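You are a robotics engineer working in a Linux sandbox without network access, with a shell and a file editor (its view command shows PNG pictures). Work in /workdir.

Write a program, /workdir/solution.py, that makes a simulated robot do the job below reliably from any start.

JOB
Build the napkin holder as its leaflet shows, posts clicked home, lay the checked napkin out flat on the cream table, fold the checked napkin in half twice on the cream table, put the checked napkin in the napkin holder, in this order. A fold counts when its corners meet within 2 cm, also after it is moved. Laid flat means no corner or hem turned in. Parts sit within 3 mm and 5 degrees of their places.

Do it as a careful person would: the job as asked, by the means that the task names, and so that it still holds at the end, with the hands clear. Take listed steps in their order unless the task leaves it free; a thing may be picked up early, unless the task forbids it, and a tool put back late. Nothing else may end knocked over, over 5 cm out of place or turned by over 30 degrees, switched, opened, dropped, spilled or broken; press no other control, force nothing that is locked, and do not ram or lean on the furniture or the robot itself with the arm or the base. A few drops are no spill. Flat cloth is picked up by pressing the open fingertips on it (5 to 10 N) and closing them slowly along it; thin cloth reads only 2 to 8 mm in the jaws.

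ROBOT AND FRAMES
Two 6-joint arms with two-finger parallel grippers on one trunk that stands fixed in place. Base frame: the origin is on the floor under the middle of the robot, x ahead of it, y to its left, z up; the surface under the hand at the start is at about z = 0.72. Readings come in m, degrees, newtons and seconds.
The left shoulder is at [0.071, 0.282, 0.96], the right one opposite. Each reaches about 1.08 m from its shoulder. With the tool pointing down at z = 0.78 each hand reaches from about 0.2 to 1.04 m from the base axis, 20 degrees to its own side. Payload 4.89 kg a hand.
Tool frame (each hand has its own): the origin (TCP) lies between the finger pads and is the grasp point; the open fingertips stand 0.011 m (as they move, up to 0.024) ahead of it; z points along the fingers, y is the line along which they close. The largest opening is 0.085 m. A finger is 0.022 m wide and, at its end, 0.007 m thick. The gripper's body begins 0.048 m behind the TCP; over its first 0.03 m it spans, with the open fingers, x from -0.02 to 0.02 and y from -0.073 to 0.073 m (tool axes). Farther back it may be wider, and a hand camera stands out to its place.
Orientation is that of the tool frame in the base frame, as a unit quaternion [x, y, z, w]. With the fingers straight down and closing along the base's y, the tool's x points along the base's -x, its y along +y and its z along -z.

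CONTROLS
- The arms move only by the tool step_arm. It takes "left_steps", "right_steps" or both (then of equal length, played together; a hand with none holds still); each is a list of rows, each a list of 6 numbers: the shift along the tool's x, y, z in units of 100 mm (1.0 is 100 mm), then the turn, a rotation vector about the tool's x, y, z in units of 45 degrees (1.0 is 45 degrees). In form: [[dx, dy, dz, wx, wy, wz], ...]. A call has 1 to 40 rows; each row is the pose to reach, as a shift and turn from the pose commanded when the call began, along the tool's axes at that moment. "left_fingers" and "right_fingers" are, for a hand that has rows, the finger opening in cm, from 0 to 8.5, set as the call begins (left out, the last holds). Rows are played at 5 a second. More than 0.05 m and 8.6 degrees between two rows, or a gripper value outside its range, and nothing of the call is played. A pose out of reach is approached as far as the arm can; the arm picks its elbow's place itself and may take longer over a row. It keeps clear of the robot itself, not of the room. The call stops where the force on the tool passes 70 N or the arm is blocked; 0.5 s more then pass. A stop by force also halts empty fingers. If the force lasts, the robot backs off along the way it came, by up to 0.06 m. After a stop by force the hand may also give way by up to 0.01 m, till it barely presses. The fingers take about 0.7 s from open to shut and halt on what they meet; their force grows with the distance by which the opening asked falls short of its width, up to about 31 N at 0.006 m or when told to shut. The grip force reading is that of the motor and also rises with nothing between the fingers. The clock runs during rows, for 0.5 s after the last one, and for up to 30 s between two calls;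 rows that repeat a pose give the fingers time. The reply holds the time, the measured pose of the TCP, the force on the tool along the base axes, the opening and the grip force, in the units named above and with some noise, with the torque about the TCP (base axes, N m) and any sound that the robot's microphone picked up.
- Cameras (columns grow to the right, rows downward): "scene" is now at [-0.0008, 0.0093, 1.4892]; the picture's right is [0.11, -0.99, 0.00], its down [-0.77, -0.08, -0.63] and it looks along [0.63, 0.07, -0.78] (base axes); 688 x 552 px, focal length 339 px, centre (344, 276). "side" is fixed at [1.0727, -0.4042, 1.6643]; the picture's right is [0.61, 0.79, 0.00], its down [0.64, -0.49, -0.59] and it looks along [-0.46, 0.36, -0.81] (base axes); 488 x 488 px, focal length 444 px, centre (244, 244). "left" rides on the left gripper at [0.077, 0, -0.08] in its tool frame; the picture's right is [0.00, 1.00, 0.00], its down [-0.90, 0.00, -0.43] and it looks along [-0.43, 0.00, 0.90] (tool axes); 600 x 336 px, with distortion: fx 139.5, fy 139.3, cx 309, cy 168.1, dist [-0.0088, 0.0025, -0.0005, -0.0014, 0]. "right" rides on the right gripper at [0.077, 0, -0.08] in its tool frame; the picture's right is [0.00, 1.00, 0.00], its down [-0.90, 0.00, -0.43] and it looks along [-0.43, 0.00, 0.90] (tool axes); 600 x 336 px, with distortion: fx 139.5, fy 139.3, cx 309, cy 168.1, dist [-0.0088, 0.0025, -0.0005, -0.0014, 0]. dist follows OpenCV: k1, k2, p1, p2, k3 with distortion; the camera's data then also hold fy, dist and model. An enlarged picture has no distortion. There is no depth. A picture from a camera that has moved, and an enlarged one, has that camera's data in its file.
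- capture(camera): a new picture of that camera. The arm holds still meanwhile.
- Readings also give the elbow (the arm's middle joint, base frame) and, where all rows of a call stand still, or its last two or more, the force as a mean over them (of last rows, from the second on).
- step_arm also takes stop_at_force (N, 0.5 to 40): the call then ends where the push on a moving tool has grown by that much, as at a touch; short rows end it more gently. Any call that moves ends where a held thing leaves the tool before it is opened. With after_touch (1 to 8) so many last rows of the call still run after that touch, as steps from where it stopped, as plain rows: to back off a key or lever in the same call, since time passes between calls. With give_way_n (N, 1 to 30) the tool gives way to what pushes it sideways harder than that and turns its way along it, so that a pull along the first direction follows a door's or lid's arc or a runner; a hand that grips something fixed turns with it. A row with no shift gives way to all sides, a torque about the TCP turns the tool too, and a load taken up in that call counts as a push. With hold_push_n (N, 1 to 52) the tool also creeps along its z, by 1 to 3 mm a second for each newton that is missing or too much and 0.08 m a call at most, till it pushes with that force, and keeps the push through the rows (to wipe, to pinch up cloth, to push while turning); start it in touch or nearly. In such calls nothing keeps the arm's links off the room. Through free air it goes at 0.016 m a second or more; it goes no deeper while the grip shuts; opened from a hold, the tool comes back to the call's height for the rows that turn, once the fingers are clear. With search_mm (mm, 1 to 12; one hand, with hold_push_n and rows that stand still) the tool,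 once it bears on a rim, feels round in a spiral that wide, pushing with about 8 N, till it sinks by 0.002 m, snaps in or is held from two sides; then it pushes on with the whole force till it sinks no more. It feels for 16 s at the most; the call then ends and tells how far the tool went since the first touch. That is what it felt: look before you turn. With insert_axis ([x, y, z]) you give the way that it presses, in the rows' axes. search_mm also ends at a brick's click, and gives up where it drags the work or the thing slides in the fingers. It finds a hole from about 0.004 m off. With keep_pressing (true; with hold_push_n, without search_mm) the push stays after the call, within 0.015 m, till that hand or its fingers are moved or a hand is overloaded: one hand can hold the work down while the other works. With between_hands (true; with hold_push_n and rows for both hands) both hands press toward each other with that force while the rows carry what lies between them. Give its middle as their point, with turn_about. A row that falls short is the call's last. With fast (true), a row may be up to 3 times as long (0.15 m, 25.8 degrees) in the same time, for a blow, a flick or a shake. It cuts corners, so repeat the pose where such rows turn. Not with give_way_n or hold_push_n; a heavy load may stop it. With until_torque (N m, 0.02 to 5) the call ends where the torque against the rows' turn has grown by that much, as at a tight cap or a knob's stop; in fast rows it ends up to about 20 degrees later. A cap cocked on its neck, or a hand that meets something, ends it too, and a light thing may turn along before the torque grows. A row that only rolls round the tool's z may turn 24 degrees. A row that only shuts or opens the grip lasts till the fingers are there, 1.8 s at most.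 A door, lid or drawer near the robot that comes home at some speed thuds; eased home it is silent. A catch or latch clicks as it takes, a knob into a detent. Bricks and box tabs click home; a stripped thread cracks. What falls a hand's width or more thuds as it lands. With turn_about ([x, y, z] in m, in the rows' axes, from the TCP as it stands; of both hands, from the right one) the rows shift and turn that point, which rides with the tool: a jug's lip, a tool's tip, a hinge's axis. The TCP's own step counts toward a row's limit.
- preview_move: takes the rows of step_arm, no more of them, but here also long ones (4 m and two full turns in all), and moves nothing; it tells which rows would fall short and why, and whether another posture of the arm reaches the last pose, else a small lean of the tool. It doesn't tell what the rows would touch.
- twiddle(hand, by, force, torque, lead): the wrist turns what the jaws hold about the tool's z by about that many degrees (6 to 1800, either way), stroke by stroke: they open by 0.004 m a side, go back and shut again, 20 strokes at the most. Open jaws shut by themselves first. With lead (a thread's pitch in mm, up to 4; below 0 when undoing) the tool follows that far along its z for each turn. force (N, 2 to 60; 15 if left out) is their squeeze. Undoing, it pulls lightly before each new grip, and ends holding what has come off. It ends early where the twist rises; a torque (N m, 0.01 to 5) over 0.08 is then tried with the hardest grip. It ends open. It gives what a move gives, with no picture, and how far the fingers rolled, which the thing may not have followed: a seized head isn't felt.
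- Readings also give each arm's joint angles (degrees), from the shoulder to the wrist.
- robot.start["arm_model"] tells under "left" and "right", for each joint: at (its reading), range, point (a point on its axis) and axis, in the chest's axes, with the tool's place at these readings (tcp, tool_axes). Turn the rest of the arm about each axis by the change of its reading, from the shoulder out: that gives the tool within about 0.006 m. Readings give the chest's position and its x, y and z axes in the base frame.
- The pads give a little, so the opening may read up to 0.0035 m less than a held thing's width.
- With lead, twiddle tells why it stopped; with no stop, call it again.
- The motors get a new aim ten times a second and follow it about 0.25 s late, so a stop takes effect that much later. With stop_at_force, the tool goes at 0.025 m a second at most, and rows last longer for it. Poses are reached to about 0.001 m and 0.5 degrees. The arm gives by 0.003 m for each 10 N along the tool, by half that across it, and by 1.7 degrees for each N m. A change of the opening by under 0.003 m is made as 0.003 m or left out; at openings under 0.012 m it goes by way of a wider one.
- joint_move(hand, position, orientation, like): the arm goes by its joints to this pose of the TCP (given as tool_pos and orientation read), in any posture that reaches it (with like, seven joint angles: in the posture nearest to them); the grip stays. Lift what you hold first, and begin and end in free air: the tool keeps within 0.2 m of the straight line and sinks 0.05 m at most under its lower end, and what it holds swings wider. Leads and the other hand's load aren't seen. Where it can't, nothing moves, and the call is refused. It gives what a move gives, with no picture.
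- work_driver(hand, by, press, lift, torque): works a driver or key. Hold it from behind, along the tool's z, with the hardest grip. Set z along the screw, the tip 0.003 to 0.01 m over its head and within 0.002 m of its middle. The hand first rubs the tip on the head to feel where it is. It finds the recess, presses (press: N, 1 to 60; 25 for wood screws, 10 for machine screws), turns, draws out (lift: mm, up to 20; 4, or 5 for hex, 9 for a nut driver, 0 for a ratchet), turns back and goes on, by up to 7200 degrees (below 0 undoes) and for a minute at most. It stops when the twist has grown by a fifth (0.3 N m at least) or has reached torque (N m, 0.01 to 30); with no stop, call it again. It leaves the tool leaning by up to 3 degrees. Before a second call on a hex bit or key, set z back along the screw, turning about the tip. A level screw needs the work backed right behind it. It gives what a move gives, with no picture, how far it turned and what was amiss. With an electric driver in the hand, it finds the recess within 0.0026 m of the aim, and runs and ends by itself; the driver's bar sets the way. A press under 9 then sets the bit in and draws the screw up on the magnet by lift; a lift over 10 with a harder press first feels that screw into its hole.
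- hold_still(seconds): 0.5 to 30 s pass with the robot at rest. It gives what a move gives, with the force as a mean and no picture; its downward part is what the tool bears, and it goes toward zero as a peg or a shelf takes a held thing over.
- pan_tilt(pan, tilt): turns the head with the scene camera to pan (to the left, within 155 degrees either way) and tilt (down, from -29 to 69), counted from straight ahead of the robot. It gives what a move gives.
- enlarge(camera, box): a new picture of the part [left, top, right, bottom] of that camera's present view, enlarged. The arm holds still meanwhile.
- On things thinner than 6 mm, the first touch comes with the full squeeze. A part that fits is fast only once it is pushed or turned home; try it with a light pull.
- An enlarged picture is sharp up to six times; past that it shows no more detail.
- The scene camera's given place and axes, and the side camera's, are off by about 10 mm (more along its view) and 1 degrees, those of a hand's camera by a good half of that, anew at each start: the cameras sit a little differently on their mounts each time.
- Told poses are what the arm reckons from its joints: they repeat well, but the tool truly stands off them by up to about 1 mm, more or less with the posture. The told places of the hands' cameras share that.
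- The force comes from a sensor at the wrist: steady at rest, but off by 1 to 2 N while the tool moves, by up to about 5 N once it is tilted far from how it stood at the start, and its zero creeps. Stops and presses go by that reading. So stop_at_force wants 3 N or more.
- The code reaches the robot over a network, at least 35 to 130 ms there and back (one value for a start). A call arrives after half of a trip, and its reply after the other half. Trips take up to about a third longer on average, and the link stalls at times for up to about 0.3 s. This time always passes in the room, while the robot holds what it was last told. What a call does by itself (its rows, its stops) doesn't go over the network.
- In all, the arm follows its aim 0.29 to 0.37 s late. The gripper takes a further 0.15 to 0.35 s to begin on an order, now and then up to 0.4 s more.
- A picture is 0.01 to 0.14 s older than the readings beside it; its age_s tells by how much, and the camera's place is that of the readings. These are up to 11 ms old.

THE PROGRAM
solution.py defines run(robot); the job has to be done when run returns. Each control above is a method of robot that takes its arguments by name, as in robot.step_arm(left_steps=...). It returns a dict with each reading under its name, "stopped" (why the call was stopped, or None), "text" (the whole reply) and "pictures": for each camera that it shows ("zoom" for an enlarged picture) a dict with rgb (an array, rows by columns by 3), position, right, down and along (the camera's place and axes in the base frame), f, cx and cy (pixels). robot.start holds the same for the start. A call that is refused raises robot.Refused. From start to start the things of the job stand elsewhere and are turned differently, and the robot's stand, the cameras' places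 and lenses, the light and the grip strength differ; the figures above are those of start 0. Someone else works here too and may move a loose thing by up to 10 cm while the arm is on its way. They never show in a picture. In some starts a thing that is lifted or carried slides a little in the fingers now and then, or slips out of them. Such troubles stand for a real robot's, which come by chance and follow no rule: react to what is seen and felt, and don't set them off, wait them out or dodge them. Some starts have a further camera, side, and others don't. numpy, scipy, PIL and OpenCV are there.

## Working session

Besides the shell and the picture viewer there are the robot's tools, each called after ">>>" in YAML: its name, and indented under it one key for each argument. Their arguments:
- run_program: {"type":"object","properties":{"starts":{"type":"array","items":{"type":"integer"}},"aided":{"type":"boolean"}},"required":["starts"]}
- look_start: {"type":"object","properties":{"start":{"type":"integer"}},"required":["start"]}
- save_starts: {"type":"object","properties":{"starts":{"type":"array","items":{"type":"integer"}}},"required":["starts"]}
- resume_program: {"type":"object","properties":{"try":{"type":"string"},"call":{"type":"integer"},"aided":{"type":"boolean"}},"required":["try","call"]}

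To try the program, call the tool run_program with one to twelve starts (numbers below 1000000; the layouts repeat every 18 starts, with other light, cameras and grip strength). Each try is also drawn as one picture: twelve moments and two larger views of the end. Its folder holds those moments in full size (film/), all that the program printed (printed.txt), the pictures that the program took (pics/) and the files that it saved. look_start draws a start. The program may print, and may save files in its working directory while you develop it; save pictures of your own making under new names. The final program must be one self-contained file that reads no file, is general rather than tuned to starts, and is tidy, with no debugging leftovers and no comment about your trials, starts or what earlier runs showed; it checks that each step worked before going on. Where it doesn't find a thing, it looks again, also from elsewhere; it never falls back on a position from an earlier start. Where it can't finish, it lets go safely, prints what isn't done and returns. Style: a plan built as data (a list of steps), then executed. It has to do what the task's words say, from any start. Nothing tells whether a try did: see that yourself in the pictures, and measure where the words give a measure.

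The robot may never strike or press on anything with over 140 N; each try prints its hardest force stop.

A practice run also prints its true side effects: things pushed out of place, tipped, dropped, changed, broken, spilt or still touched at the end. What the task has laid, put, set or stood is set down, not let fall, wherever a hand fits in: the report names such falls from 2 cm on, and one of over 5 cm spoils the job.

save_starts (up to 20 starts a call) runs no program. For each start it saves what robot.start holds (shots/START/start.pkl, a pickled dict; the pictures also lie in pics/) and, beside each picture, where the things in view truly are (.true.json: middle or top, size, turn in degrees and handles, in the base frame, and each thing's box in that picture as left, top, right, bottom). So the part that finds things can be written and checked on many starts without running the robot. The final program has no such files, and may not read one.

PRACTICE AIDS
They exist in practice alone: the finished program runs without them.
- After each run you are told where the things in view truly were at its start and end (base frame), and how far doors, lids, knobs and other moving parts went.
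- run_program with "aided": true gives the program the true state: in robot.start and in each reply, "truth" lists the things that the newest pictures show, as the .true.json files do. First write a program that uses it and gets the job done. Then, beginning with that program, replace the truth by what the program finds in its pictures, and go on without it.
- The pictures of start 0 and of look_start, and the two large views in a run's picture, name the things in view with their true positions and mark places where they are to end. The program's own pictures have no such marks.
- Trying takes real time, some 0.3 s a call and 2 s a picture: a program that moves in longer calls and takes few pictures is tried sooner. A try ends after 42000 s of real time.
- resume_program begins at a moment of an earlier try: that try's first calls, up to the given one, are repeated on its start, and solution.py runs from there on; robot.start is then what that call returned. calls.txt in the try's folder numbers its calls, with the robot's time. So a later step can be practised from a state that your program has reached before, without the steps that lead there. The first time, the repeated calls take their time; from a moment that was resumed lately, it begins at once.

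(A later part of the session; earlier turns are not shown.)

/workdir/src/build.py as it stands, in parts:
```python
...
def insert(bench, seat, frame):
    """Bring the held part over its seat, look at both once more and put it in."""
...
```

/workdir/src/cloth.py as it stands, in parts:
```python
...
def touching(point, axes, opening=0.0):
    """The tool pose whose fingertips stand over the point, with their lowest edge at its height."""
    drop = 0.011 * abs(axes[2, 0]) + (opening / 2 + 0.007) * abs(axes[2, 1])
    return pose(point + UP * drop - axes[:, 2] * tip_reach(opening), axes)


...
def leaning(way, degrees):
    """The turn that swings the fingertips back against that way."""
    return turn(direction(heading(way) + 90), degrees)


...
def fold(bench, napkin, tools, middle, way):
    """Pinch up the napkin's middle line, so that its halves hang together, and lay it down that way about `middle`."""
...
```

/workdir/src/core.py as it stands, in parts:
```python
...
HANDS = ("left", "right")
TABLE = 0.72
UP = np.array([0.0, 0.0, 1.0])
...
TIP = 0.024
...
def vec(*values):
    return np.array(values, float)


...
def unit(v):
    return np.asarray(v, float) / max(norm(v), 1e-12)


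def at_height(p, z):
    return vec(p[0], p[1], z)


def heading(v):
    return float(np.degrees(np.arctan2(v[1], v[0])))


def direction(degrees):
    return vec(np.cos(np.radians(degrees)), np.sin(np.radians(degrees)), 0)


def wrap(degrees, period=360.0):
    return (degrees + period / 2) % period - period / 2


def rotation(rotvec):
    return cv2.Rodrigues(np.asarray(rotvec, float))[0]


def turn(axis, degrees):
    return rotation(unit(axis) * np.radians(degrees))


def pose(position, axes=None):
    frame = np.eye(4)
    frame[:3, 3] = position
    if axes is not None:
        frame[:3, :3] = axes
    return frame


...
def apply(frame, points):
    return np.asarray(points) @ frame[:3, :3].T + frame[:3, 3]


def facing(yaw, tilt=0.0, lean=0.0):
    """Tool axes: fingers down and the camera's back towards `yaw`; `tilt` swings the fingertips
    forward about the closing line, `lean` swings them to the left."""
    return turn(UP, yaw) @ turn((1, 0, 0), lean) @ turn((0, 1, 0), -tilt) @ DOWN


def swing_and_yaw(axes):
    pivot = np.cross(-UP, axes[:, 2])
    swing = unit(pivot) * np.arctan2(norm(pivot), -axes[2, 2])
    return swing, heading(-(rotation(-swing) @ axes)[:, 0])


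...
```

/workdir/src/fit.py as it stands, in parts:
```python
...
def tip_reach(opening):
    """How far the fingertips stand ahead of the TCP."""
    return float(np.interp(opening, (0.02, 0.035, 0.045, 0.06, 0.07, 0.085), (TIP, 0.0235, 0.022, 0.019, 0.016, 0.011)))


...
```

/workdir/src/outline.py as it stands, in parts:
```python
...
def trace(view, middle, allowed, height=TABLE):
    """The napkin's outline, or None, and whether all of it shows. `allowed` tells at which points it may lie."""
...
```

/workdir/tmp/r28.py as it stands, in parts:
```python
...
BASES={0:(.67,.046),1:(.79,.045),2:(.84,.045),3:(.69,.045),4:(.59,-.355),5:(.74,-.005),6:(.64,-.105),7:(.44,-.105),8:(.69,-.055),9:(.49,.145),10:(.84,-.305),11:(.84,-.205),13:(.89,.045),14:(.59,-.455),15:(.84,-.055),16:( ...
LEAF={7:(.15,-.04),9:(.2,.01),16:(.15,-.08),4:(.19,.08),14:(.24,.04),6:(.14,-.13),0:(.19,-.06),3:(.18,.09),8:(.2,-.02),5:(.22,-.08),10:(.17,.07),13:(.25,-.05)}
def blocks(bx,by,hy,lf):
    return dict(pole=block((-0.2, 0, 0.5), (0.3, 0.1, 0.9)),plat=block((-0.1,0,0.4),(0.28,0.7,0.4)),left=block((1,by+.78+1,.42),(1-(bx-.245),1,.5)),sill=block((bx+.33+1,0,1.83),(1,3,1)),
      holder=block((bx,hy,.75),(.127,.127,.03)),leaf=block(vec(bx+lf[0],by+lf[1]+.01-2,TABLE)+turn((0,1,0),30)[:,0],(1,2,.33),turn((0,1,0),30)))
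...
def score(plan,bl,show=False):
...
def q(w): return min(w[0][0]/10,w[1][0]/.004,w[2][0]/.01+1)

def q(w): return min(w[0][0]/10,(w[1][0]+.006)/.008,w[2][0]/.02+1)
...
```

```bash
cd /workdir && cat src/face.py src/page.py src/fold.py src/e24.py src/rs.py src/dev.py; cat tmp/r28.py; cat show.sh mkdev.sh mk.py
```

```text
def shots(bench, tag, hands=HANDS, box=(195, 90, 425, 280)):
    for h in hands:
        pic = bench.rig.call('enlarge', camera=h, box=list(box))['pictures']['zoom']
        cv2.imwrite(f's{bench.rig.n:03d}{h[0]}_{tag}.png', pic['rgb'][:, 60:-60, ::-1])
def tight(bench, hands, **k):
    for _ in range(3):
        if all(bench.rig.state[h + '_gripper_force'] > 12 for h in hands): break
        bench.rig.stay(hands, 2, **k)
    note('tight', [(bench.rig.opening(h), bench.rig.state[h + '_gripper_force']) for h in hands])
def beak(point, into, lean, opening, side):
    axes = leaning(-into, lean) @ facing(heading(into) + 90 * side)
    low = axes[:, 1] * -np.sign(axes[2, 1])
    return pose(point - low * (opening / 2 + 0.007) - axes[:, 2] * tip_reach(opening), axes)
def feel_table(bench, hand, tool):
    rig = bench.rig
    rig.move(hand, shifted(tool, UP * 0.012), speed=0.1)
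    rig.move(hand, shifted(tool, UP * 0.002), speed=0.02, stop_at_force=5)
    return UP * 0.002
SHALLOW = ((-0.17, 0.18, 0), (-0.16, 0.15, 0), (-0.065, 0.112, 0), (0.02, 0.028, 20), (0.05, 0.008, 35))
def fold1_plan(bench, corners, middle, way, tilts):
    k = int(np.argmax((corners + np.roll(corners, -1, 0))[:, 0]))
    hems = [(corners[(k + i) % 4], corners[(k + i + 1) % 4]) for i in (0, 2)]
    ends = [(a + b) / 2 for a, b in hems]; inward = unit(ends[1] - ends[0]) * 0.03
    points = dict(zip(HANDS, (ends[0] + inward, ends[1] - inward))); yaw = heading(-inward)
    tools = {}
    for h in HANDS:
        axes = facing(yaw, tilts[h]); tools[h] = touching(at_height(points[h] - axes[:, 0] * 0.011 * np.sign(tilts[h]), TABLE), axes, FOLD_BITE)
    centre = pose(at_height(sum(points.values()) / 2, TABLE), turn(UP, yaw))
    return tools, centre
def fold1(bench, napkin, middle, way=LEFT, tilts=dict(left=28, right=26)):
    rig = bench.rig; hands = list(HANDS)
    tools, centre = fold1_plan(bench, napkin.corners, middle, way, tilts)
    dbg_plan('fold', tools)
    hover(bench, tools, FOLD_BITE)
    pinch(bench, tools, {hand: np.zeros(3) for hand in hands}); tight(bench, hands, hold_push_n=6)
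    carry(bench, [{h: shifted(rig.tool(h), UP * 0.18) for h in hands}], 0.12)
    rig.follow({h: [shifted(rig.tool(h), centre[:3, 0] * side * 0.012)] for h, side in SIDES.items()}, speed=0.02, stop_at_force=3)
    held = {h: np.linalg.inv(shifted(centre, UP * 0.18)) @ rig.tool(h) for h in hands}
    carry(bench, [{h: pose(middle + way * s + UP * z, leaning(way, lean)) @ held[h] for h in hands} for s, z, lean in SHALLOW], 0.1)
    release(bench, hands, 0.02, way * 0.035 + UP * 0.02, way * 0.05 + UP * 0.1)
    rig.follow({h: [shifted(rig.tool(h), LEFT * side * 0.12 + UP * 0.05)] for h, side in SIDES.items()})
    bench.napkin = middle
    return see_napkin(bench)
def flip(start, line, u, share, height=0.115, rest=0.004):
    "pose at that share of turning the page; `start` is the shut hand's pose"
    g = apply(start, UP * 0.012); r = (line - g) @ u; phi = np.pi * share
    z = start[:3, 2]; roll = np.sign(np.cross(z, u) @ -UP) * 180 * share
    skew = heading(z - 2 * u * (z @ u)) - heading(z)
    axes = turn(UP, wrap(skew) * share) @ turn(z, roll) @ start[:3, :3]
    return pose(g + u * r * (1 - np.cos(phi)) + UP * (height * np.sin(phi) + rest * share) - axes[:, 2] * 0.012, axes)
def fold2(bench, napkin, lean=55, o=0.04):
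    rig = bench.rig
    middle, long, short = napkin.box(); middle = at_height(middle, TABLE)
    u, v = unit(long) * np.sign(long[0]), unit(short) * np.sign(short[1])
    def rim(p, d):
        s = np.arange(0, 0.2, 0.001); return p + d * s[np.argmax(napkin.depth(p + np.outer(s, d)) < 0)]
    near = [rim(middle + v * s, -u) for s in (0.05, -0.05)]; far = [rim(middle + v * s, u) for s in (0.05, -0.05)]
    edge = rim(near[0] + u * 0.022, v); side = rim(near[1] + u * 0.022, -v)
    tool = touching(edge - v * 0.008, facing(heading(-v) - 90), 0.044)
    hover(bench, {'left': tool}, 0.044)
    pinch(bench, {'left': tool}, {'left': -v * 0.021}); tight(bench, ['left'], hold_push_n=6)
    shots(bench, 'pinch', ['left'])
    axes = leaning(turn(UP, 12) @ v, 48) @ facing(heading(-v) - 78)
    left0 = pose(edge - v * 0.026 + UP * 0.012 - axes[:, 2] * TIP, axes)
    rig.move('left', shifted(left0, UP * 0.033), speed=0.05)
    hem = edge - u * 0.022; corner = side - u * 0.022
    entry = hem + unit(corner - hem) * 0.046; G = corner + (u + v) * 0.018
    o = 0.055; t = lambda p: beak(p, u, lean, o, 1)
    bench.travel('right', shifted(t(entry - u * 0.045), UP * 0.1 - v * 0.1), fingers=o)
    rig.move('right', shifted(t(entry - u * 0.045), UP * 0.03))
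    dz = feel_table(bench, 'right', t(entry - u * 0.045))
    shots(bench, 'before', ['right'])
    rig.move('right', shifted(t(entry + u * 0.03), dz), speed=0.04, stop_at_force=6)
    shots(bench, 'under', ['right'])
    rig.move('right', shifted(t((G + u * 0.012 + entry + u * 0.03) / 2), dz), speed=0.03, stop_at_force=6)
    shots(bench, 'half', ['right'])
    rig.move('right', shifted(t(G + u * 0.012), dz), speed=0.03, stop_at_force=6)
    shots(bench, 'traced', ['right'])
    rig.move('right', *[shifted(beak(G + turn(UP, a) @ u * 0.012, turn(UP, a) @ u, lean - a / 18, o, 1), dz) for a in range(8, 91, 8)] + [shifted(beak(G + v * 0.012, v, 50, o, 1), dz)], speed=0.1)
    shots(bench, 'turned', ['right'])
    rig.stay('right', 3, fingers=0.03); rig.move('right', shifted(beak(G + v * 0.012, v, 50, 0.03, 1), dz), speed=0.05)
    rig.stay('right', 5, fingers=0); tight(bench, ['right'])
    shots(bench, 'shut', ['right'])
    starts = dict(left=left0, right=rig.tool('right')); lines = dict(left=(near[0] + far[0]) / 2, right=(near[1] + far[1]) / 2)
    stops = [{h: flip(starts[h], lines[h], u, s) for h in HANDS} for s in np.arange(3, 25) / 24]
    carry(bench, stops[:10], 0.12); snap(rig, 'scene', middle + UP * 0.06, 0.2, 'up')
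    carry(bench, stops[10:], 0.12)
    shots(bench, 'down')
    rig.follow({h: [shifted(rig.tool(h), -rig.tool(h)[:3, 1] * -np.sign(rig.tool(h)[2, 1]) * 0.004)] for h in HANDS}, fingers=0.022, rest=4)
    rig.follow({h: [shifted(rig.tool(h), v * s * 0.04 + UP * 0.003), shifted(rig.tool(h), v * s * 0.08 + UP * 0.1)] for h, s in SIDES.items()}, speed=0.06)
    bench.napkin = middle + u * 0.083
    return see_napkin(bench)
def shots(bench, tag, hands=HANDS, box=(195, 90, 425, 280)):
    for h in hands:
        pic = bench.rig.call('enlarge', camera=h, box=list(box))['pictures']['zoom']
        cv2.imwrite(f's{bench.rig.n:03d}{h[0]}_{tag}.png', pic['rgb'][:, 60:-60, ::-1])
def tight(bench, hands, **k):
    for _ in range(3):
        if all(bench.rig.state[h + '_gripper_force'] > 12 for h in hands): break
        bench.rig.stay(hands, 2, **k)
    note('tight', [(bench.rig.opening(h), bench.rig.state[h + '_gripper_force']) for h in hands])
SLIDE = 0.04
def beak(tip, into, opening=SLIDE, side=1, lean=55, height=0.002):
    axes = leaning(-into, lean) @ facing(heading(into) + 90 * side)
    low = axes[:, 1] * -np.sign(axes[2, 1])
    return pose(at_height(tip, TABLE + height) - low * (opening / 2 + 0.007) - axes[:, 2] * tip_reach(opening), axes)
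def page(start, tip, way, end_lean=None, rise=0.0, skew=0.0, rest=0.006, count=20, height=0.115):
    "stops from the shut start pose to the mirrored one with its fingertips over `tip`"
    swing, yaw = swing_and_yaw(start[:3, :3]); first = apply(start, UP * TIP)
    theta = wrap(heading(start[:3, 2]) - heading(way))
    lean = np.degrees(norm(swing)) if end_lean is None else end_lean
    end = leaning(way, -rise) @ leaning(-direction(heading(way) + 180 - theta + skew), lean) @ facing(yaw - 2 * theta + skew)
    swing2, yaw2 = swing_and_yaw(end); yaw2 = yaw - 2 * theta + wrap(yaw2 - yaw + 2 * theta)
    last = apply(touching(at_height(tip, TABLE + rest), end), UP * TIP)
    stops = []
    for s in np.arange(1, count + 1) / count:
        axes = rotation(swing + s * (swing2 - swing)) @ facing(yaw + s * (yaw2 - yaw))
        stops.append(pose(first + (last - first) * (1 - np.cos(np.pi * s)) / 2 + UP * height * np.sin(np.pi * s) - axes[:, 2] * TIP, axes))
    return stops
def named(corners):
    "near left, far left, far right, near right"
    c = corners - corners.mean(0); return [at_height(corners[np.argmax(c @ vec(x, y, 0))], TABLE) for x, y in ((-1, 1), (1, 1), (1, -1), (-1, -1))]
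def apart2(bench, tools, openings):
    balls = []
    for hand, tool in tools.items():
        own, joints = hand_balls(openings[hand]), bench.rig.arms[hand].solve(tool)[1]
        links = np.linspace(joints[:-1], joints[1:], 5).reshape(-1, 3)
        balls.append(np.r_[np.c_[apply(tool, own[:, :3]), own[:, 3]], np.c_[links, np.full(len(links), 0.06)]])
    first, second = balls[0][:, None], balls[1]
    return (np.linalg.norm((first - second)[..., :3], axis=2) - (first + second)[..., 3]).min()
class First:
    def __init__(s, corners, rise=25, tilt=20, skew=45, twist=12):
        A, B, C, D = named(corners); a, b = unit(D - A), unit(B - A); s.a, s.b = a, b
        axes = facing(heading(a) - 90 + twist, tilt)
        s.arch = touching(A + a * 0.0725 + b * 0.042, axes, 0.085); s.arched = touching(A + a * 0.089 + b * 0.042, axes, 0.052)
        s.right = [beak(A + a * p + b * q, b) for p, q in ((0.089, -0.03), (0.089, 0.02), (0.06, 0.028), (0.018, 0.028))]
        s.tipA = A + a * 0.018 + b * 0.028; s.holdA = beak(s.tipA, b, 0)
        s.lifted = shifted(s.holdA, UP * 0.055 + b * 0.008)
        s.into = turn(UP, skew) @ a; s.tipB = B + a * 0.024 - b * 0.003
        s.left = [beak(A + b * q + a * p, turn(UP, k * skew) @ a, side=1) for q, p, k in ((0.068, -0.04, 0), (0.068, 0.03, 0), (0.17, 0.03, 0), (0.25, 0.027, 1))] + [beak(s.tipB, s.into, side=1)]
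        s.holdB = beak(s.tipB, s.into, 0)
        s.flip = dict(right=page(s.holdA, D + unit(A - D) * 0.018 + unit(C - D) * 0.028, a),
                      left=page(s.holdB, C + unit(B - C) * 0.024 + unit(D - C) * 0.003, a, rise=rise))
    def keys(s):
        yield 'arch', dict(left=(s.arch, .085))
        for t in s.right[:2]: yield 'enter', dict(left=(s.arched, .052), right=(t, SLIDE))
        yield 'A', dict(right=(s.right[-1], SLIDE))
        for t in s.left: yield 'trace', dict(left=(t, SLIDE), right=(s.lifted, 0))
        for l, r in list(zip(s.flip['left'], s.flip['right']))[3::4]: yield 'flip', dict(left=(l, 0), right=(r, 0))
class Second:
    def __init__(s, corners, pivot=80, skew=0, twist=12):
        M, N, Q, P = named(corners); u, v = unit(N - M), unit(M - P); s.u, s.v = u, v
        edge = M + u * 0.022
        s.pinch = touching(edge - v * 0.008, facing(heading(-v) - 90 + twist / 2), 0.044)
        s.holdM = beak(edge - v * 0.027, turn(UP, 12) @ -v, 0, -1, 48, 0.004)
        s.lifted = shifted(s.holdM, UP * 0.035)
        G = P + (u + v) * 0.018
        s.right = [beak(M - v * 0.046 + u * q, u, 0.055) for q in (-0.045, 0.03)] + [beak(G + u * 0.012, u, 0.055)]
        s.pivot = [beak(G + turn(UP, k) @ u * 0.012, turn(UP, k) @ u, 0.055, 1, 55 - k / 18) for k in np.linspace(0, pivot, 12)[1:]]
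        s.into = turn(UP, pivot) @ u; s.tipP = G + s.into * 0.012; s.holdP = beak(s.tipP, s.into, 0, lean=50)
        d = s.tipP - P
        s.flip = dict(left=page(s.holdM, N - u * 0.022 + unit(Q - N) * 0.027, u, skew=24, rest=0.012),
                      right=page(s.holdP, Q + unit(P - Q) * (d @ u) + unit(N - Q) * (d @ v), u, skew=skew, rest=0.008))
    def keys(s):
        yield 'pinch', dict(left=(s.pinch, .044))
        for t in s.right + s.pivot[2::4]: yield 'trace2', dict(left=(s.lifted, 0), right=(t, .055))
        for l, r in list(zip(s.flip['left'], s.flip['right']))[3::4]: yield 'flip2', dict(left=(l, 0), right=(r, 0))


# ---------------------------------------------------------------- leaning hands that hold the cloth by its faces

Jaw = collections.namedtuple("Jaw", "tip into side roll", defaults=(0,))
LEAN, GAPE = 47, 0.046


def jaw_pose(jaw, opening=0.0, height=0.002, rise=np.eye(3)):
    """The pose of a hand that leans low over the table and points along `into`, with its lower fingertip at `tip`.
    Its camera is on its right for side 1 and on its left for side -1, and `roll` turns it underneath."""
    axes = rise @ leaning(-jaw.into, LEAN) @ facing(heading(jaw.into) + jaw.side * (90 - jaw.roll))
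    tip = at_height(jaw.tip, TABLE + height + 0.011 * abs(axes[2, 0]))
    return pose(tip + axes[:, 1] * np.sign(axes[2, 1]) * (opening / 2 + 0.007) - axes[:, 2] * tip_reach(opening), axes)


def page_turn(jaw, corner, target, way, rest, rise=0.0, count=20):
    """Poses that turn the held corner over onto the target, like a book's page; `rise` leaves the hand steeper."""
    def mirrored(v):
        return v - 2 * way * (v @ way)

    start = jaw_pose(jaw)
    end = jaw_pose(Jaw(target + mirrored(jaw.tip - corner), mirrored(jaw.into), -jaw.side), 0, rest, leaning(way, -rise))
    (swing, yaw), (last_swing, last_yaw) = (swing_and_yaw(tool[:3, :3]) for tool in (start, end))
    turned = -2 * wrap(heading(jaw.into) - heading(way))
    turned += wrap(last_yaw - yaw - turned)
    first, last = (apply(tool, UP * TIP) for tool in (start, end))
    stops = []
    for share in np.arange(3, count + 1) / count:
        axes = rotation(swing + share * (last_swing - swing)) @ facing(yaw + share * turned)
        tip = first + (last - first) * (1 - np.cos(np.pi * share)) / 2 + UP * 0.115 * np.sin(np.pi * share)
        stops.append(pose(tip - axes[:, 2] * TIP, axes))
    return stops


def in_turn(corners, sense):
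    """The corners in the order near left, far left, far right, near right; for sense -1 left and right change places."""
    spread = corners - corners.mean(0)
    return [at_height(corners[np.argmax(spread @ vec(x, y * sense, 0))], TABLE) for x, y in ((-1, 1), (1, 1), (1, -1), (-1, -1))]


class FirstFold:
    """The poses for folding the napkin sideways: to the right for sense 1, to the left for sense -1."""

    def __init__(self, corners, sense, skew):
        self.near, self.far = HANDS[::-sense]
        self.sense, self.corners = sense, in_turn(corners, sense)
        A, B, C, D = self.corners
        self.way, self.away = way, away = unit(D + C - A - B), unit(B + C - A - D)
        along, up = unit(D - A), unit(B - A)
        self.pinch = touching(A + along * 0.07 + up * 0.014, facing(heading(along) + 90 * sense), BITE)
        self.drag = along * BITE / 2
        self.raised = jaw_pose(Jaw(A + along * 0.106 + up * 0.014, along, sense), 0, 0.042)
        self.entry = [jaw_pose(Jaw(A + along * 0.132 + up * depth, up, sense), GAPE) for depth in (-0.035, 0.026)]
        self.near_jaw = Jaw(A + along * 0.018 + up * 0.026, up, sense)
        self.lifted = shifted(jaw_pose(self.near_jaw), UP * 0.055 + up * 0.01)
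        self.far_jaw = Jaw(B + turn(UP, skew * sense) @ along * 0.02 + (along * 0.011 - up * 0.017), turn(UP, skew * sense) @ along, sense)
        self.trace = [jaw_pose(Jaw(A + up * gone + along * depth, turn(UP, share * skew * sense) @ along, sense), GAPE)
                      for gone, depth, share in ((0.066, -0.035, 0), (0.066, 0.028, 0), (0.15, 0.028, 0), (0.25, 0.025, 0.7))]
< truncated lines 227-275 >
...):
    bench.rig.stay(hand, 5, fingers=0); tight(bench, [hand])
def withdraw(bench, opening=0.022):
    rig = bench.rig
    low = {h: rig.tool(h)[:3, 1] * -np.sign(rig.tool(h)[2, 1]) for h in HANDS}
    rig.follow({h: [shifted(rig.tool(h), -low[h] * 0.004)] for h in HANDS}, fingers=opening, rest=4)
    back = {h: -unit(at_height(rig.tool(h)[:3, 2], 0)) for h in HANDS}
    rig.follow({h: [shifted(rig.tool(h), back[h] * 0.045 + UP * 0.003), shifted(rig.tool(h), back[h] * 0.07 + UP * 0.1)] for h in HANDS}, speed=0.06)
def first_fold(bench, napkin):
    rig = bench.rig; p = First(napkin.corners)
    dbg_plan('arch', dict(left=p.arch))
    hover(bench, {'left': p.arch}, 0.085)
    press_on(bench, {'left': p.arch})
    rig.follow({'left': [shifted(rig.tool('left'), p.a * 0.0165)]}, speed=0.008, rest=2, fingers=0.052, hold_push_n=6)
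    bench.travel('right', shifted(p.right[0], UP * 0.05 - p.b * 0.04), fingers=SLIDE)
    rig.move('right', shifted(p.right[0], UP * 0.01), p.right[0], speed=0.06, stop_at_force=6)
    shots(bench, 'arch')
    rig.move('right', p.right[1], speed=0.04, stop_at_force=6)
    shots(bench, 'in', ['right'])
    rig.follow({'left': [shifted(rig.tool('left'), -p.a * 0.0165)]}, speed=0.008, rest=2, fingers=0.085, hold_push_n=6)
    rig.move('left', shifted(rig.tool('left'), UP * 0.03), shifted(rig.tool('left'), UP * 0.12 - p.a * 0.12 + p.b * 0.05))
    shots(bench, 'free', ['right'])
    rig.move('right', *p.right[2:], speed=0.04)
    shots(bench, 'atA', ['right'])
    shut(bench, 'right')
    rig.move('right', p.lifted, speed=0.06)
    bench.travel('left', shifted(p.left[0], UP * 0.05 - p.a * 0.03), fingers=SLIDE)
    rig.move('left', shifted(p.left[0], UP * 0.01), p.left[0], speed=0.06, stop_at_force=6)
    shots(bench, 'hem', ['left'])
    rig.move('left', p.left[1], speed=0.04, stop_at_force=6)
    shots(bench, 'under', ['left'])
    rig.move('left', *p.left[2:], speed=0.05)
    shots(bench, 'atB', ['left'])
    shut(bench, 'left')
    shots(bench, 'shutB', ['left'])
    stops = [dict(left=l, right=r) for l, r in zip(p.flip['left'], p.flip['right'])][2:]
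    carry(bench, stops[:8], 0.12); snap(rig, 'scene', napkin.middle + UP * 0.06, 0.25, 'up')
    carry(bench, stops[8:], 0.12)
    shots(bench, 'down')
    withdraw(bench)
    bench.napkin = at_height(napkin.middle + p.a * 0.083, TABLE)
    return see_napkin(bench)
def run(robot):
    bench = revive(robot, *{28: ('032_start28', 74), 32: ('032_start32', 72)}[START])
    napkin = see_napkin(bench)
    napkin = slide_napkin(bench, napkin, LEFT * 0.15)
    napkin = first_fold(bench, napkin)
class Revived:
    def __init__(self, robot, start): self._r, self.start = robot, start
    def __getattr__(self, n): return getattr(self._r, n)
def revive(robot, run, number):
    "a Bench as it was at picture `number` of that run"
    s = pickle.load(open(f'/workdir/runs/{run}/d{number:03d}_state.pk', 'rb'))
    start = dict(pickle.load(open('/workdir/shots/0/start.pkl', 'rb'))); start.update({k: v for k, v in robot.start.items() if k != 'pictures'})
    if 'eyes' not in s:
        start['pictures'] = {h: robot.capture(camera=h)['pictures'][h] for h in HANDS}
    bench = Bench(Revived(robot, start))
    if 'eyes' in s:
        for h in HANDS:
            e = bench.eyes[h]; e.mount, e.trim, e.white, e.lens.f, e.lens.centre = s['eyes'][h]
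        bench.fitted = {k: POST if k[0] == 'post' else SLAT for k in s['fitted']}
        for k, v in s['more'].items(): setattr(bench, k, v)
    else:
        for l in open(f'/workdir/runs/{run}/log.txt'):
            if '>> calib' in l:
                bench.eyes[l.split()[2]].trim = jolted(np.eye(4), np.array(l.split('[')[1].split(']')[0].split(), float) / 1000)
        bench.fitted = {k: POST if k[0] == 'post' else SLAT for k in SEATS}
    bench.table, bench.holder, bench.spot, bench.trail = s['table'], s['holder'], s['spot'], s['trail']
    bench.back, bench.back_end = s['back']
    bench.napkin = None if s['middle'] is None else at_height(s['middle'], TABLE)
    return bench
def peek(bench, hand, middle, distance=0.4):
    "picture of the napkin by this hand, leaving the other where it is"
    if 1:
        side = SIDES[hand]
        tool = bench.eyes[hand].aim(middle, distance, facing(0, 0, -side * 25), 0.07)
        bench.travel(hand, tool, fingers=0.085)
        view = bench.eyes[hand].look(area(middle, 0.24, 0))
    napkin, whole = trace(view, middle, lambda p: inside(bench.table, p) > -0.02)
    dbg_cloth(bench, view, napkin, whole)
    return napkin
import os, time, pickle
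np.set_printoptions(precision=4, suppress=True, linewidth=150)
START = int(os.getcwd().split('start')[-1].split('_')[0]) if 'start' in os.getcwd() else -1
T0 = time.time()
_call = Rig.call
def _logged(self, name, **k):
    r = _call(self, name, **k)
    self.n = getattr(self, 'n', 0) + 1
    extra = [l for l in r['text'].split('\n') if not l.startswith(('t:', 'left_', 'right_', 'chest', 'head', 'left j', 'right j')) and 'times; it has' not in l]
    with open('log.txt', 'a') as f:
        f.write(f"#{self.n} t={self.state['t']} real={time.time()-T0:.0f} {name} " + str({a: (len(b) if a.endswith('_steps') else b) for a, b in k.items()}) + ''.join(
            f" | {h[0]} {self.state[h+'_tool_pos']} F{self.state[h+'_ft_force']} o={self.state[h+'_opening']} g={self.state[h+'_gripper_force']}" for h in HANDS if h + '_steps' in k) + ' ' + ' / '.join(extra) + '\n')
    return r
Rig.call = _logged
def note(*a):
    with open('log.txt', 'a') as f:
        print('   >>', *a, file=f)
def truth(rig, name):
    return [t for t in rig.state.get('truth', []) if t['name'] == name]
def snap(rig, cam, p, rad, tag):
    "dev picture about world point p"
    if cam in HANDS:
        c = dict(f=139.5, cx=309, cy=168); d = apply(np.linalg.inv(rig.tool(cam)), p) - vec(.077, 0, -.08)
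        v = vec(d[1], d @ vec(-.903, 0, -.43), d @ vec(-.43, 0, .903)); W, H = 600, 336
    else:
        if not hasattr(rig, 'sc') or rig.sc[0] != rig.state['head pan, tilt']:
            rig.sc = rig.state['head pan, tilt'], rig.call('capture', camera='scene')['pictures']['scene']
        c = rig.sc[1]; d = p - c['position']; v = vec(d @ c['right'], d @ c['down'], d @ c['along']); H, W = c['rgb'].shape[:2]
    u = c['cx'] + c['f'] * v[0] / v[2]; w = c['cy'] + c['f'] * v[1] / v[2]; r = c['f'] * rad / v[2]
    rx = min(r * W / H, W / 2); r = min(r, H / 2); u = np.clip(u, rx, W - rx); w = np.clip(w, r, H - r)
    pic = rig.call('enlarge', camera=cam, box=[int(u - rx), int(w - r), int(u + rx), int(w + r)])['pictures']['zoom']
    cv2.imwrite(f's{rig.n:03d}_{tag}.png', pic['rgb'][:, :, ::-1])
    return pic
def dbg(view, tag, *things):
    global DBG
    DBG = globals().get('DBG', 0) + 1
    k = 2 if tag == 'stock' else 1
    im = cv2.resize(view.rgb, None, fx=k, fy=k, interpolation=cv2.INTER_CUBIC)
    for shape, frame in things:
        for p in visible_edges(view, shape, frame, [t for t in things if t[0] is not shape])[1]:
            cv2.circle(im, (int((p[0] * k + (k - 1) / 2) * 8), int((p[1] * k + (k - 1) / 2) * 8)), 5, (0, 255, 0), -1, cv2.LINE_AA, 3)
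    cv2.imwrite(f'd{DBG:03d}_{tag}.jpg', im[:, :, ::-1])
    pickle.dump((dict(rgb=view.rgb, told=view.told, frame=view.frame, f=view.f, centre=view.centre, white=view.white, fingers=[(s.boxes, f) for s, f in view.fingers]), [(s.boxes, f) for s, f in things]), open(f'd{DBG:03d}_{tag}.pkl', 'wb'))
    note('pic', DBG, tag)
LAST = {}
def _px(napkin, p):
    c = napkin.plan.cells(p); return int((napkin.plan.count - c[1]) * 2), int((napkin.plan.count - c[0]) * 2)
def dbg_cloth(bench, view, napkin, whole):
    global DBG
    DBG = globals().get('DBG', 0) + 1
    t = truth(bench.rig, 'checked napkin'); t = t[0] if t else None
    pickle.dump((dict(rgb=view.rgb, told=view.told, frame=view.frame, f=view.f, centre=view.centre, white=view.white, fingers=[(s.boxes, f) for s, f in view.fingers]), []), open(f'd{DBG:03d}_cloth.pkl', 'wb'))
    pickle.dump(dict(truth=t, table=bench.table, holder=bench.holder, spot=bench.spot, trail=bench.trail, back=(bench.back, bench.back_end), middle=None if napkin is None else napkin.middle, call=bench.rig.n, fitted=list(bench.fitted), eyes={h: (e.mount, e.trim, e.white, e.lens.f, e.lens.centre) for h, e in bench.eyes.items()}, more={k: v for k, v in vars(bench).items() if k not in ('rig', 'eyes', 'fitted', 'loose', 'load')}), open(f'd{DBG:03d}_state.pk', 'wb'))
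    if napkin is None:
        cv2.imwrite(f'c{DBG:03d}.jpg', view.rgb[:, :, ::-1]); return note('pic', DBG, 'no napkin')
    im = np.nan_to_num(napkin.plan.draw(view, view.rgb.astype(np.float32)))[::-1, ::-1, ::-1].astype(np.uint8)
    im = cv2.resize(im, None, fx=2, fy=2, interpolation=cv2.INTER_CUBIC)
    for p in napkin.rim[::3]: cv2.circle(im, _px(napkin, p), 1, (0, 255, 255), -1)
    sq = napkin.share > 0.6
    if sq: cv2.polylines(im, [np.array([_px(napkin, p) for p in napkin.corners])], True, (0, 160, 0), 1)
    for k, p in enumerate(t['own_corners'] if t else []): cv2.circle(im, _px(napkin, np.array(p)), 5, (0, 0, 255), 2); cv2.putText(im, str(k), _px(napkin, np.array(p) + (0.01, 0, 0)), 0, 0.6, (0, 0, 255), 2)
    _, a, b = napkin.box()
    text = f"#{bench.rig.n} a={napkin.share:.3f} box={norm(a):.3f}x{norm(b):.3f}" + (f" gap={max(g[0] for g in napkin.gaps()):.3f} sq={int(napkin.roughly_square)}" if sq else '') + (f" open={t['lies_open']} top={t['top_z']}" if t else '')
    u, v = _px(napkin, napkin.middle); u, v = np.clip(u, 270, 630), np.clip(v, 270, 630)
    LAST.update(im=im, napkin=napkin, name=f'c{DBG:03d}.jpg', crop=(slice(v - 270, v + 270), slice(u - 270, u + 270)))
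    cv2.putText(im, text, (u - 268, v + 262), 0, 0.48, (0, 0, 0), 3); cv2.putText(im, text, (u - 268, v + 262), 0, 0.48, (255, 255, 255), 1)
    cv2.imwrite(LAST['name'], im[LAST['crop']])
    c = np.array(t['own_corners']) if t else None
    note('cloth', DBG, text, '' if whole else 'CUT', '' if t is None else f"d={[round(1000 * norm(c[i] - c[j])) for i, j in ((0, 1), (1, 2), (2, 3), (3, 0), (0, 2), (1, 3))]} z={(1000 * (c[:, 2] - TABLE)).round().astype(int).tolist()}")
def dbg_plan(tag, tools):
    for hand, T in tools.items():
        p = apply(T, UP * 0.02); y = T[:3, 1] * (0.008 if tag == 'sweep' else 0.028)
        if LAST:
            cv2.line(LAST['im'], _px(LAST['napkin'], p - y), _px(LAST['napkin'], p + y), (255, 0, 255) if hand == 'left' else (0, 255, 0), 3)
            cv2.imwrite(LAST['name'], LAST['im'][LAST['crop']])
    note(tag, [(h[0], T[:2, 3].round(3).tolist(), round(swing_and_yaw(T[:3, :3])[1]), round(np.degrees(np.arccos(min(1, -T[2, 2]))))) for h, T in tools.items()])
def dbg_map(free):
    cv2.imwrite('map.png', cv2.resize(free[::-1, ::-1].astype(np.uint8) * 255, None, fx=2, fy=2, interpolation=cv2.INTER_NEAREST))
import sys,os,pickle
sys.path.insert(0,'/workdir'); import lib
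os.chdir('/workdir/tmp/mock')
G=lib.load('core','eye','fit','find','outline','bench','build','cloth','dev','page','fold'); globals().update(G)
class R: start=pickle.load(open('/workdir/shots/10/start.pkl','rb'))
b=Bench(R); A=b.rig.arms
BASES={0:(.67,.046),1:(.79,.045),2:(.84,.045),3:(.69,.045),4:(.59,-.355),5:(.74,-.005),6:(.64,-.105),7:(.44,-.105),8:(.69,-.055),9:(.49,.145),10:(.84,-.305),11:(.84,-.205),13:(.89,.045),14:(.59,-.455),15:(.84,-.055),16:(.54,-.005)}
LEAF={7:(.15,-.04),9:(.2,.01),16:(.15,-.08),4:(.19,.08),14:(.24,.04),6:(.14,-.13),0:(.19,-.06),3:(.18,.09),8:(.2,-.02),5:(.22,-.08),10:(.17,.07),13:(.25,-.05)}
def blocks(bx,by,hy,lf):
    return dict(pole=block((-0.2, 0, 0.5), (0.3, 0.1, 0.9)),plat=block((-0.1,0,0.4),(0.28,0.7,0.4)),left=block((1,by+.78+1,.42),(1-(bx-.245),1,.5)),sill=block((bx+.33+1,0,1.83),(1,3,1)),
      holder=block((bx,hy,.75),(.127,.127,.03)),leaf=block(vec(bx+lf[0],by+lf[1]+.01-2,TABLE)+turn((0,1,0),30)[:,0],(1,2,.33),turn((0,1,0),30)))
def room(h,t,bl):
    balls=hand_balls(.04).copy(); balls[:,:3]=apply(t,balls[:,:3]); balls=np.r_[balls,np.c_[A[h].solve(t)[1][2:],np.full(3,.065)]]
    r={k:room_around(balls,[v]) for k,v in bl.items()}; k=min(r,key=r.get); return r[k],k
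def score(plan,bl,show=False):
    w=[(99,''),(1,''),(1,'')]
    for i,T in enumerate(plan.moments()):
        m={h:A[h].margin(t) for h,t in T.items()}; ok=min(m.values())>-90
        ap=apart2(b,T,{h:.046 if abs(t[2,3])<.775 else 0 for h,t in T.items()}) if ok and len(T)==2 else 1
        ro=min(room(h,t,bl) for h,t in T.items()) if ok else (1,'')
        if show: print(i,{h[0]:(round(m[h]),round(A[h].yaw(T[h]))) for h in T},round(ap,3),round(ro[0],3),ro[1])
        w=[min(w[0],(round(min(m.values())),f'{i}{min(m,key=m.get)[0]}')),min(w[1],(round(ap,3),str(i))),min(w[2],(round(ro[0],3),f'{i}{ro[1]}'))]
    return w
def square(x,y,beta=0,half=0): 
    return np.array([vec(x,y,TABLE)+turn(UP,beta)@vec(i*.1655,(j*.1655 if not half else (0 if j==half else -half*.1655)),0) for i,j in((1,1),(-1,1),(-1,-1),(1,-1))])
def both(L,x,y,sense,skew,show=False,beta=0,pivot=105):
    bx,by=BASES[L]; bl=blocks(bx,by,max(by-.48,min(by,y-.45)),LEAF.get(L,(.16,.05)))
    return [min(a,(c[0],'II'+c[1])) for a,c in zip(score(FirstFold(square(x,y,beta),sense,skew),bl,show),score(SecondFold(square(x,y,beta,sense),sense,pivot),bl,show))]
def q(w): return min(w[0][0]/10,w[1][0]/.004,w[2][0]/.01+1)

def q(w): return min(w[0][0]/10,(w[1][0]+.006)/.008,w[2][0]/.02+1)
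if __name__=='__main__':
  if len(sys.argv)>4: print(both(int(sys.argv[1]),*map(float,sys.argv[2:4]),int(sys.argv[4]),float(sys.argv[5]),True))
  else:
    G['jaw_pose'].__globals__['LEAN']=float(sys.argv[1]); skew=float(sys.argv[2]); pivot=float(sys.argv[3])
    for L,(bx,by) in BASES.items():
      out=[]
      for sense in (1,-1):
        res=[]
        for x in np.arange(max(.48,bx-.245+.175),max(min(bx+.15,.72),bx-.245+.181),.03):
          for y in np.arange(by-.06,by+.33,.03):
              lf=LEAF.get(L,(.16,.05))
              if x+.18>bx+lf[0] and y-.18<by+lf[1]: continue
              w=both(L,x,y,sense,skew,pivot=pivot); res.append((q(w),round(x,2),round(y,2),w))
        res.sort(key=lambda r:-r[0]); out.append((res[0][0],f"{L} {sense} n={len([r for r in res if r[0]>.7])} "+str(res[0][1:]).replace('np.float64','').replace('(','').replace(')','').replace("'",'')))
      print(' || '.join(o[1] for o in sorted(out,reverse=True)))
#!/bin/bash
# show.sh [cols scale]: notes and pictures of the newest run
cd /workdir; date; r=$(ls -d runs/[0-9]* | tail -1); echo $r
grep -E ">> " $r/log.txt | grep -v ">> pic" | cut -c7-170; grep -hE "short|limit|blocked|passed" $r/log.txt | cut -c1-40,150-330 | head -5; tail -3 $r/printed.txt
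./mont.py out ${1:-4} ${2:-0.7} $(ls -tr $r/c[0-9]*.jpg $r/s*.png 2>/dev/null)
./mk.py core eye fit find outline bench build cloth dev main
#!/usr/bin/env python3
import sys
open('/workdir/solution.py','w').write('\n'.join(open('/workdir/src/'+n+'.py').read() for n in sys.argv[1:]))
compile(open('/workdir/solution.py').read(),'solution.py','exec')
```

```bash
cd /workdir
cp src/fold.py tmp/fold_old.py
cat > src/fold.py <<'E'


# ---------------------------------------------------------------- leaning hands that hold the cloth by its faces

Jaw = collections.namedtuple("Jaw", "tip into side lean")
GAPE = 0.055


def jaw_pose(jaw, opening=0.0, height=0.002):
    """The pose of a hand that leans over the table and points along `into`, with its lower fingertip at `tip`.
    Its camera is on its right for side 1 and on its left for side -1."""
    axes = leaning(-jaw.into, jaw.lean) @ facing(heading(jaw.into) + 90 * jaw.side)
    tip = at_height(jaw.tip, TABLE + height)
    return pose(tip + axes[:, 1] * np.sign(axes[2, 1]) * (opening / 2 + 0.007) - axes[:, 2] * tip_reach(opening), axes)


def page_turn(jaw, corner, target, way, lean, rest, count=20):
    """Poses that turn the held corner over onto the target, like a book's page, and end at that lean."""
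    def mirrored(v):
        return v - 2 * way * (v @ way)

    start = jaw_pose(jaw)
    end = jaw_pose(Jaw(target + mirrored(jaw.tip - corner), mirrored(jaw.into), -jaw.side, lean), 0, rest)
    (swing, yaw), (last_swing, _) = (swing_and_yaw(tool[:3, :3]) for tool in (start, end))
    turned = -2 * wrap(heading(jaw.into) - heading(way))
    first, last = (apply(tool, UP * TIP) for tool in (start, end))
    stops = []
    for share in np.arange(3, count + 1) / count:
        axes = rotation(swing + share * (last_swing - swing)) @ facing(yaw + share * turned)
        tip = first + (last - first) * (1 - np.cos(np.pi * share)) / 2 + UP * 0.115 * np.sin(np.pi * share)
        stops.append(pose(tip - axes[:, 2] * TIP, axes))
    return stops


class Turnover:
    """The poses that turn one end of the halved napkin onto the other. The corners are, in turn: the fold's end that
    moves, its other end, the open corner beside that, and the open corner that moves."""

    def __init__(self, corners, pivot, side, lean):
        M, N, Q, P = self.corners = corners
        self.way = way = unit(N + Q - M - P)
        along, across = unit(N - M), unit(P - M)
        self.sense = sense = np.sign(np.cross(way, across)[2])
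        self.holder, self.tracer = HANDS[::-int(sense)]
        edge = M + along * 0.022
        self.pinch = touching(edge + across * 0.008, facing(heading(across) + 84 * sense), 0.044)
        self.drag = across * 0.021
        held = Jaw(edge + across * 0.027, turn(UP, -12 * sense) @ across, sense, 48)
        self.lifted = jaw_pose(held, 0, 0.039)
        grip = P + (along - across) * 0.018
        self.entry = [jaw_pose(Jaw(M + across * 0.046 + along * depth, along, side, 55), GAPE) for depth in (-0.045, 0.03)]
        ways = [turn(UP, -sense * k) @ along for k in np.linspace(0, pivot, 1 + int(abs(pivot) / 8 + 0.9))]
        self.trace = [jaw_pose(Jaw(grip + into * 0.012, into, side, 55), GAPE) for into in ways]
        self.jaw = Jaw(grip + ways[-1] * 0.012, ways[-1], side, 55)
        self.turns = {self.holder: page_turn(held, M, N, way, 48, 0.012),
                      self.tracer: page_turn(self.jaw, P, Q, way, lean, 0.008)}

    def moments(self):
        """The poses of the hands at some moments of the fold."""
        yield {self.holder: self.pinch}
        for tool in self.entry + self.trace[::3]:
            yield {self.holder: self.lifted, self.tracer: tool}
        for k in (1, 5, 9, 13, 17):
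            yield {hand: stops[k] for hand, stops in self.turns.items()}
E
cat > tmp/r29.py <<'E'
import sys,os,pickle
sys.path.insert(0,'/workdir/tmp'); sys.argv, ARGS = sys.argv[:1], sys.argv[1:]
from r28 import *
def strip(x,y,h,sense):
    w=direction(h); f=turn(UP,90*sense)@w; c=vec(x,y,TABLE)
    return [c+w*a*.1655+f*d*.083 for a,d in((-1,-1),(1,-1),(1,1),(-1,1))]
def fits(L,C,hy):
    bx,by=BASES[L]; lf=LEAF.get(L,(.16,.05)); C=np.array(C)
    if C[:,0].min()<bx-.245+.015 or C[:,1].max()>by+.62 or C[:,0].max()>bx+.3: return False
    if any(p[0]>bx+lf[0]-.02 and p[1]<by+lf[1]+.03 for p in np.r_[C,(C+np.roll(C,1,0))/2]): return False
    return C[:,1].min()>hy+.2
def ev(L,x,y,h,sense,pivot,side,lean,show=False):
    bx,by=BASES[L]; hy=by-.45; C=strip(x,y,h,sense)
    if not fits(L,C,hy): return None
    return score(Turnover(C,pivot,side,lean),blocks(bx,by,hy,LEAF.get(L,(.16,.05))),show)
if __name__=='__main__':
  if ARGS[0]=='show': print(ev(int(ARGS[1]),*map(float,ARGS[2:]),True))
  else:
   for L in map(int,ARGS[1:]) if ARGS[1:] else BASES:
    bx,by=BASES[L]; out=[]
    for sense,h,pivot,side,lean in eval(ARGS[0]):
        res=[]
        for x in np.arange(max(.42,bx-.245+.1),min(bx+.22,.85),.05):
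          for y in np.arange(max(-.3,by-.1),min(.36,by+.46),.06):
            w=ev(L,x,y,h*-sense,sense,pivot,side*sense,lean)
            if w: res.append((q(w),round(x,2),round(y,2),w))
        res.sort(key=lambda r:-r[0])
        if res: out.append((res[0][0],f"{L} {sense,h,pivot,side,lean} n={len([r for r in res if r[0]>.9])} "+str(res[0][1:]).replace('np.float64','').replace('(','').replace(')','').replace("'",'')))
    for o in sorted(out,reverse=True)[:4]: print(round(o[0],1),o[1])
E
time python3 tmp/r29.py "[(s,h,p,sd,30) for s in (1,-1) for h in (90,60) for p in (0,30) for sd in (1,-1)]" 0 7 13 14 10
```

```text
0.7 0 (1, 90, 30, -1, 30) n=0 0.58, 0.19, [7, 6l, 0.004, 2, 0.042, 9plat]
0.3 0 (1, 60, 0, -1, 30) n=0 0.68, 0.19, [3, 1l, 0.004, 2, 0.006, 8holder]
0.2 0 (1, 90, 0, -1, 30) n=0 0.52, 0.07, [2, 4l, 0.004, 2, -0.005, 8plat]
0.2 0 (1, 60, 30, -1, 30) n=0 0.63, 0.25, [2, 3l, 0.004, 2, 0.051, 9holder]
0.4 7 (1, 90, 30, -1, 30) n=0 0.52, 0.15, [4, 6l, -0.002, 1, -0.002, 9plat]
0.1 7 (1, 90, 0, -1, 30) n=0 0.57, 0.21, [2, 5l, 0.004, 2, -0.018, 1left]
0.1 7 (-1, 60, 0, -1, 30) n=0 0.52, -0.03, [1, 1r, 0.004, 2, -0.003, 8sill]
-0.1 7 (-1, 90, 30, -1, 30) n=0 0.47, -0.03, [-1, 6r, 0.004, 2, -0.022, 9plat]
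-9.0 13 (1, 90, 30, 1, 30) n=0 0.74, 0.0, [-90, 7l, -0.013, 2, 0.209, 1plat]
-9.0 13 (1, 90, 30, -1, 30) n=0 0.74, 0.0, [-90, 7l, 0.004, 2, 0.209, 1plat]
-9.0 13 (1, 90, 0, 1, 30) n=0 0.74, 0.0, [-90, 7l, -0.013, 2, 0.209, 1plat]
-9.0 13 (1, 90, 0, -1, 30) n=0 0.74, 0.0, [-90, 7l, 0.004, 2, 0.209, 1plat]
0.6 14 (-1, 90, 30, -1, 30) n=0 0.54, -0.18, [6, 6r, 0.004, 2, 0.017, 9plat]
0.3 14 (-1, 60, 0, -1, 30) n=0 0.64, -0.18, [3, 3r, 0.004, 2, 0.009, 8left]
0.2 14 (-1, 90, 0, -1, 30) n=0 0.54, -0.24, [2, 6r, -0.002, 1, 0.021, 8plat]
0.2 14 (-1, 60, 30, -1, 30) n=0 0.6, -0.24, [2, 6r, 0.004, 2, 0.03, 9sill]
-0.2 10 (-1, 90, 0, -1, 30) n=0 0.7, -0.12, [-2, 5r, 0.004, 2, 0.103, 1holder]
-0.9 10 (-1, 90, 0, 1, 30) n=0 0.7, -0.12, [17, 3r, -0.013, 2, 0.103, 1holder]
-3.2 10 (1, 90, 0, 1, 30) n=0 0.7, 0.12, [17, 3l, -0.013, 2, -0.084, 1left]
-3.2 10 (1, 90, 0, -1, 30) n=0 0.7, 0.12, [-2, 5l, 0.004, 2, -0.084, 1left]
real	0m13.395s
user	0m13.491s
sys	0m0.028s
```

```bash
cd /workdir && python3 tmp/r29.py show 0 .58 .19 -90 1 0 1 30; python3 tmp/r29.py show 0 .58 .19 -90 1 30 1 30; python3 tmp/r29.py show 13 .74 .15 -90 1 0 1 30;  python3 tmp/r29.py show 13 .74 .15 -90 1 -20 1 30; sed -n 1,12p tmp/r28.py | cut -c1-200 >/dev/null
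```

```text
0 {'r': (31, 84)} 1 0.251 plat
1 {'r': (24, 78), 'l': (28, 0)} 0.02 0.092 plat
2 {'r': (24, 78), 'l': (23, 0)} -0.013 0.092 plat
3 {'r': (24, 78), 'l': (21, 0)} 0.041 0.092 plat
4 {'r': (27, 47), 'l': (34, 0)} 0.06 0.11 plat
5 {'r': (31, 16), 'l': (49, 0)} 0.058 0.134 pole
6 {'r': (37, -16), 'l': (66, 0)} 0.051 0.118 pole
7 {'r': (43, -47), 'l': (58, 0)} 0.036 0.091 plat
8 {'r': (48, -78), 'l': (44, 0)} 0.023 0.046 plat
[(21, '3l'), (np.float64(-0.013), '2'), (0.046, '8plat')]
0 {'r': (31, 84)} 1 0.251 plat
1 {'r': (24, 78), 'l': (28, 0)} 0.02 0.092 plat
2 {'r': (24, 78), 'l': (23, 0)} -0.013 0.092 plat
3 {'r': (24, 78), 'l': (21, 0)} 0.041 0.092 plat
4 {'r': (24, 78), 'l': (32, -22)} 0.062 0.092 plat
5 {'r': (27, 47), 'l': (45, -18)} 0.069 0.11 plat
6 {'r': (31, 16), 'l': (53, -6)} 0.091 0.134 pole
7 {'r': (37, -16), 'l': (63, 6)} 0.091 0.118 pole
8 {'r': (43, -47), 'l': (61, 18)} 0.078 0.091 plat
9 {'r': (48, -78), 'l': (52, 30)} 0.069 0.046 plat
[(21, '3l'), (np.float64(-0.013), '2'), (0.046, '9plat')]
None
None
```

```bash
cd /workdir && python3 - <<'E'
import re
s=open('src/fold.py').read()
s=s.replace("""along * depth, along, side, 55), GAPE) for depth in (-0.045, 0.03)]""","""along * depth, turn(UP, -sense * SKEW[0]) @ along, side, 55), GAPE) for depth in (-0.045, 0.03)]""")
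s=s.replace("turn(UP, -12 * sense) @ across","turn(UP, SKEW[1] * sense) @ across").replace("GAPE = 0.055","GAPE = 0.055\nSKEW = [0, -12]")
s=s.replace("for k in np.linspace(0, pivot, 1 + int(abs(pivot) / 8 + 0.9))]","for k in [pivot]]")
open('src/fold.py','w').write(s)
s=open('tmp/r29.py').read()
s=s.replace("bx-.245+.1),","bx-.245+.101),")
s=s.replace("  if ARGS[0]=='show'","  SKEW[:]=eval(os.environ.get('SK','0,-12'))\n  if ARGS[0]=='show'")
open('tmp/r29.py','w').write(s)
E
for sk in 0,-12 0,12 0,25 15,12 15,0 25,0; do echo $sk; SK=$sk python3 tmp/r29.py show 0 .58 .19 -90 1 0 1 30 | tail -1; done
SK=15,12 python3 tmp/r29.py show 13 .746 .2 -90 1 0 1 30;  SK=15,12 python3 tmp/r29.py show 13 .746 .3 -90 1 0 1 30
```

```text
0,-12
[(21, '3l'), (np.float64(-0.013), '2'), (0.046, '8plat')]
0,12
[(21, '3l'), (np.float64(0.007), '2'), (0.053, '8plat')]
0,25
[(17, '8r'), (np.float64(0.007), '2'), (0.073, '8plat')]
15,12
[(21, '3l'), (np.float64(0.01), '2'), (0.053, '8plat')]
15,0
[(21, '3l'), (np.float64(0.01), '2'), (0.045, '8plat')]
25,0
[(21, '3l'), (np.float64(0.009), '2'), (0.045, '8plat')]
0 {'r': (-90, 84)} 1 1 
1 {'r': (31, 102), 'l': (31, -15)} 0.02 0.08 left
2 {'r': (31, 102), 'l': (27, -15)} 0.01 0.14 left
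3 {'r': (31, 102), 'l': (19, 0)} 0.046 0.133 left
4 {'r': (37, 61), 'l': (33, 0)} 0.062 0.204 left
5 {'r': (39, 20), 'l': (49, 0)} 0.06 0.245 plat
6 {'r': (39, -20), 'l': (54, 0)} 0.049 0.244 plat
7 {'r': (38, -61), 'l': (40, 0)} 0.034 0.222 plat
8 {'r': (35, -102), 'l': (22, 0)} 0.028 0.198 plat
[(-90, '0r'), (np.float64(0.01), '2'), (0.08, '1left')]
0 {'r': (-90, 84)} 1 1 
1 {'r': (-90, 102), 'l': (36, -15)} 1 1 
2 {'r': (-90, 102), 'l': (32, -15)} 1 1 
3 {'r': (-90, 102), 'l': (22, 0)} 1 1 
4 {'r': (-90, 61), 'l': (35, 0)} 1 1 
5 {'r': (23, 20), 'l': (49, 0)} 0.06 0.25 plat
6 {'r': (36, -20), 'l': (60, 0)} 0.049 0.249 plat
7 {'r': (35, -61), 'l': (52, 0)} 0.034 0.227 plat
8 {'r': (32, -102), 'l': (42, 0)} 0.028 0.203 plat
[(-90, '0r'), (np.float64(0.028), '8'), (0.203, '8plat')]
```

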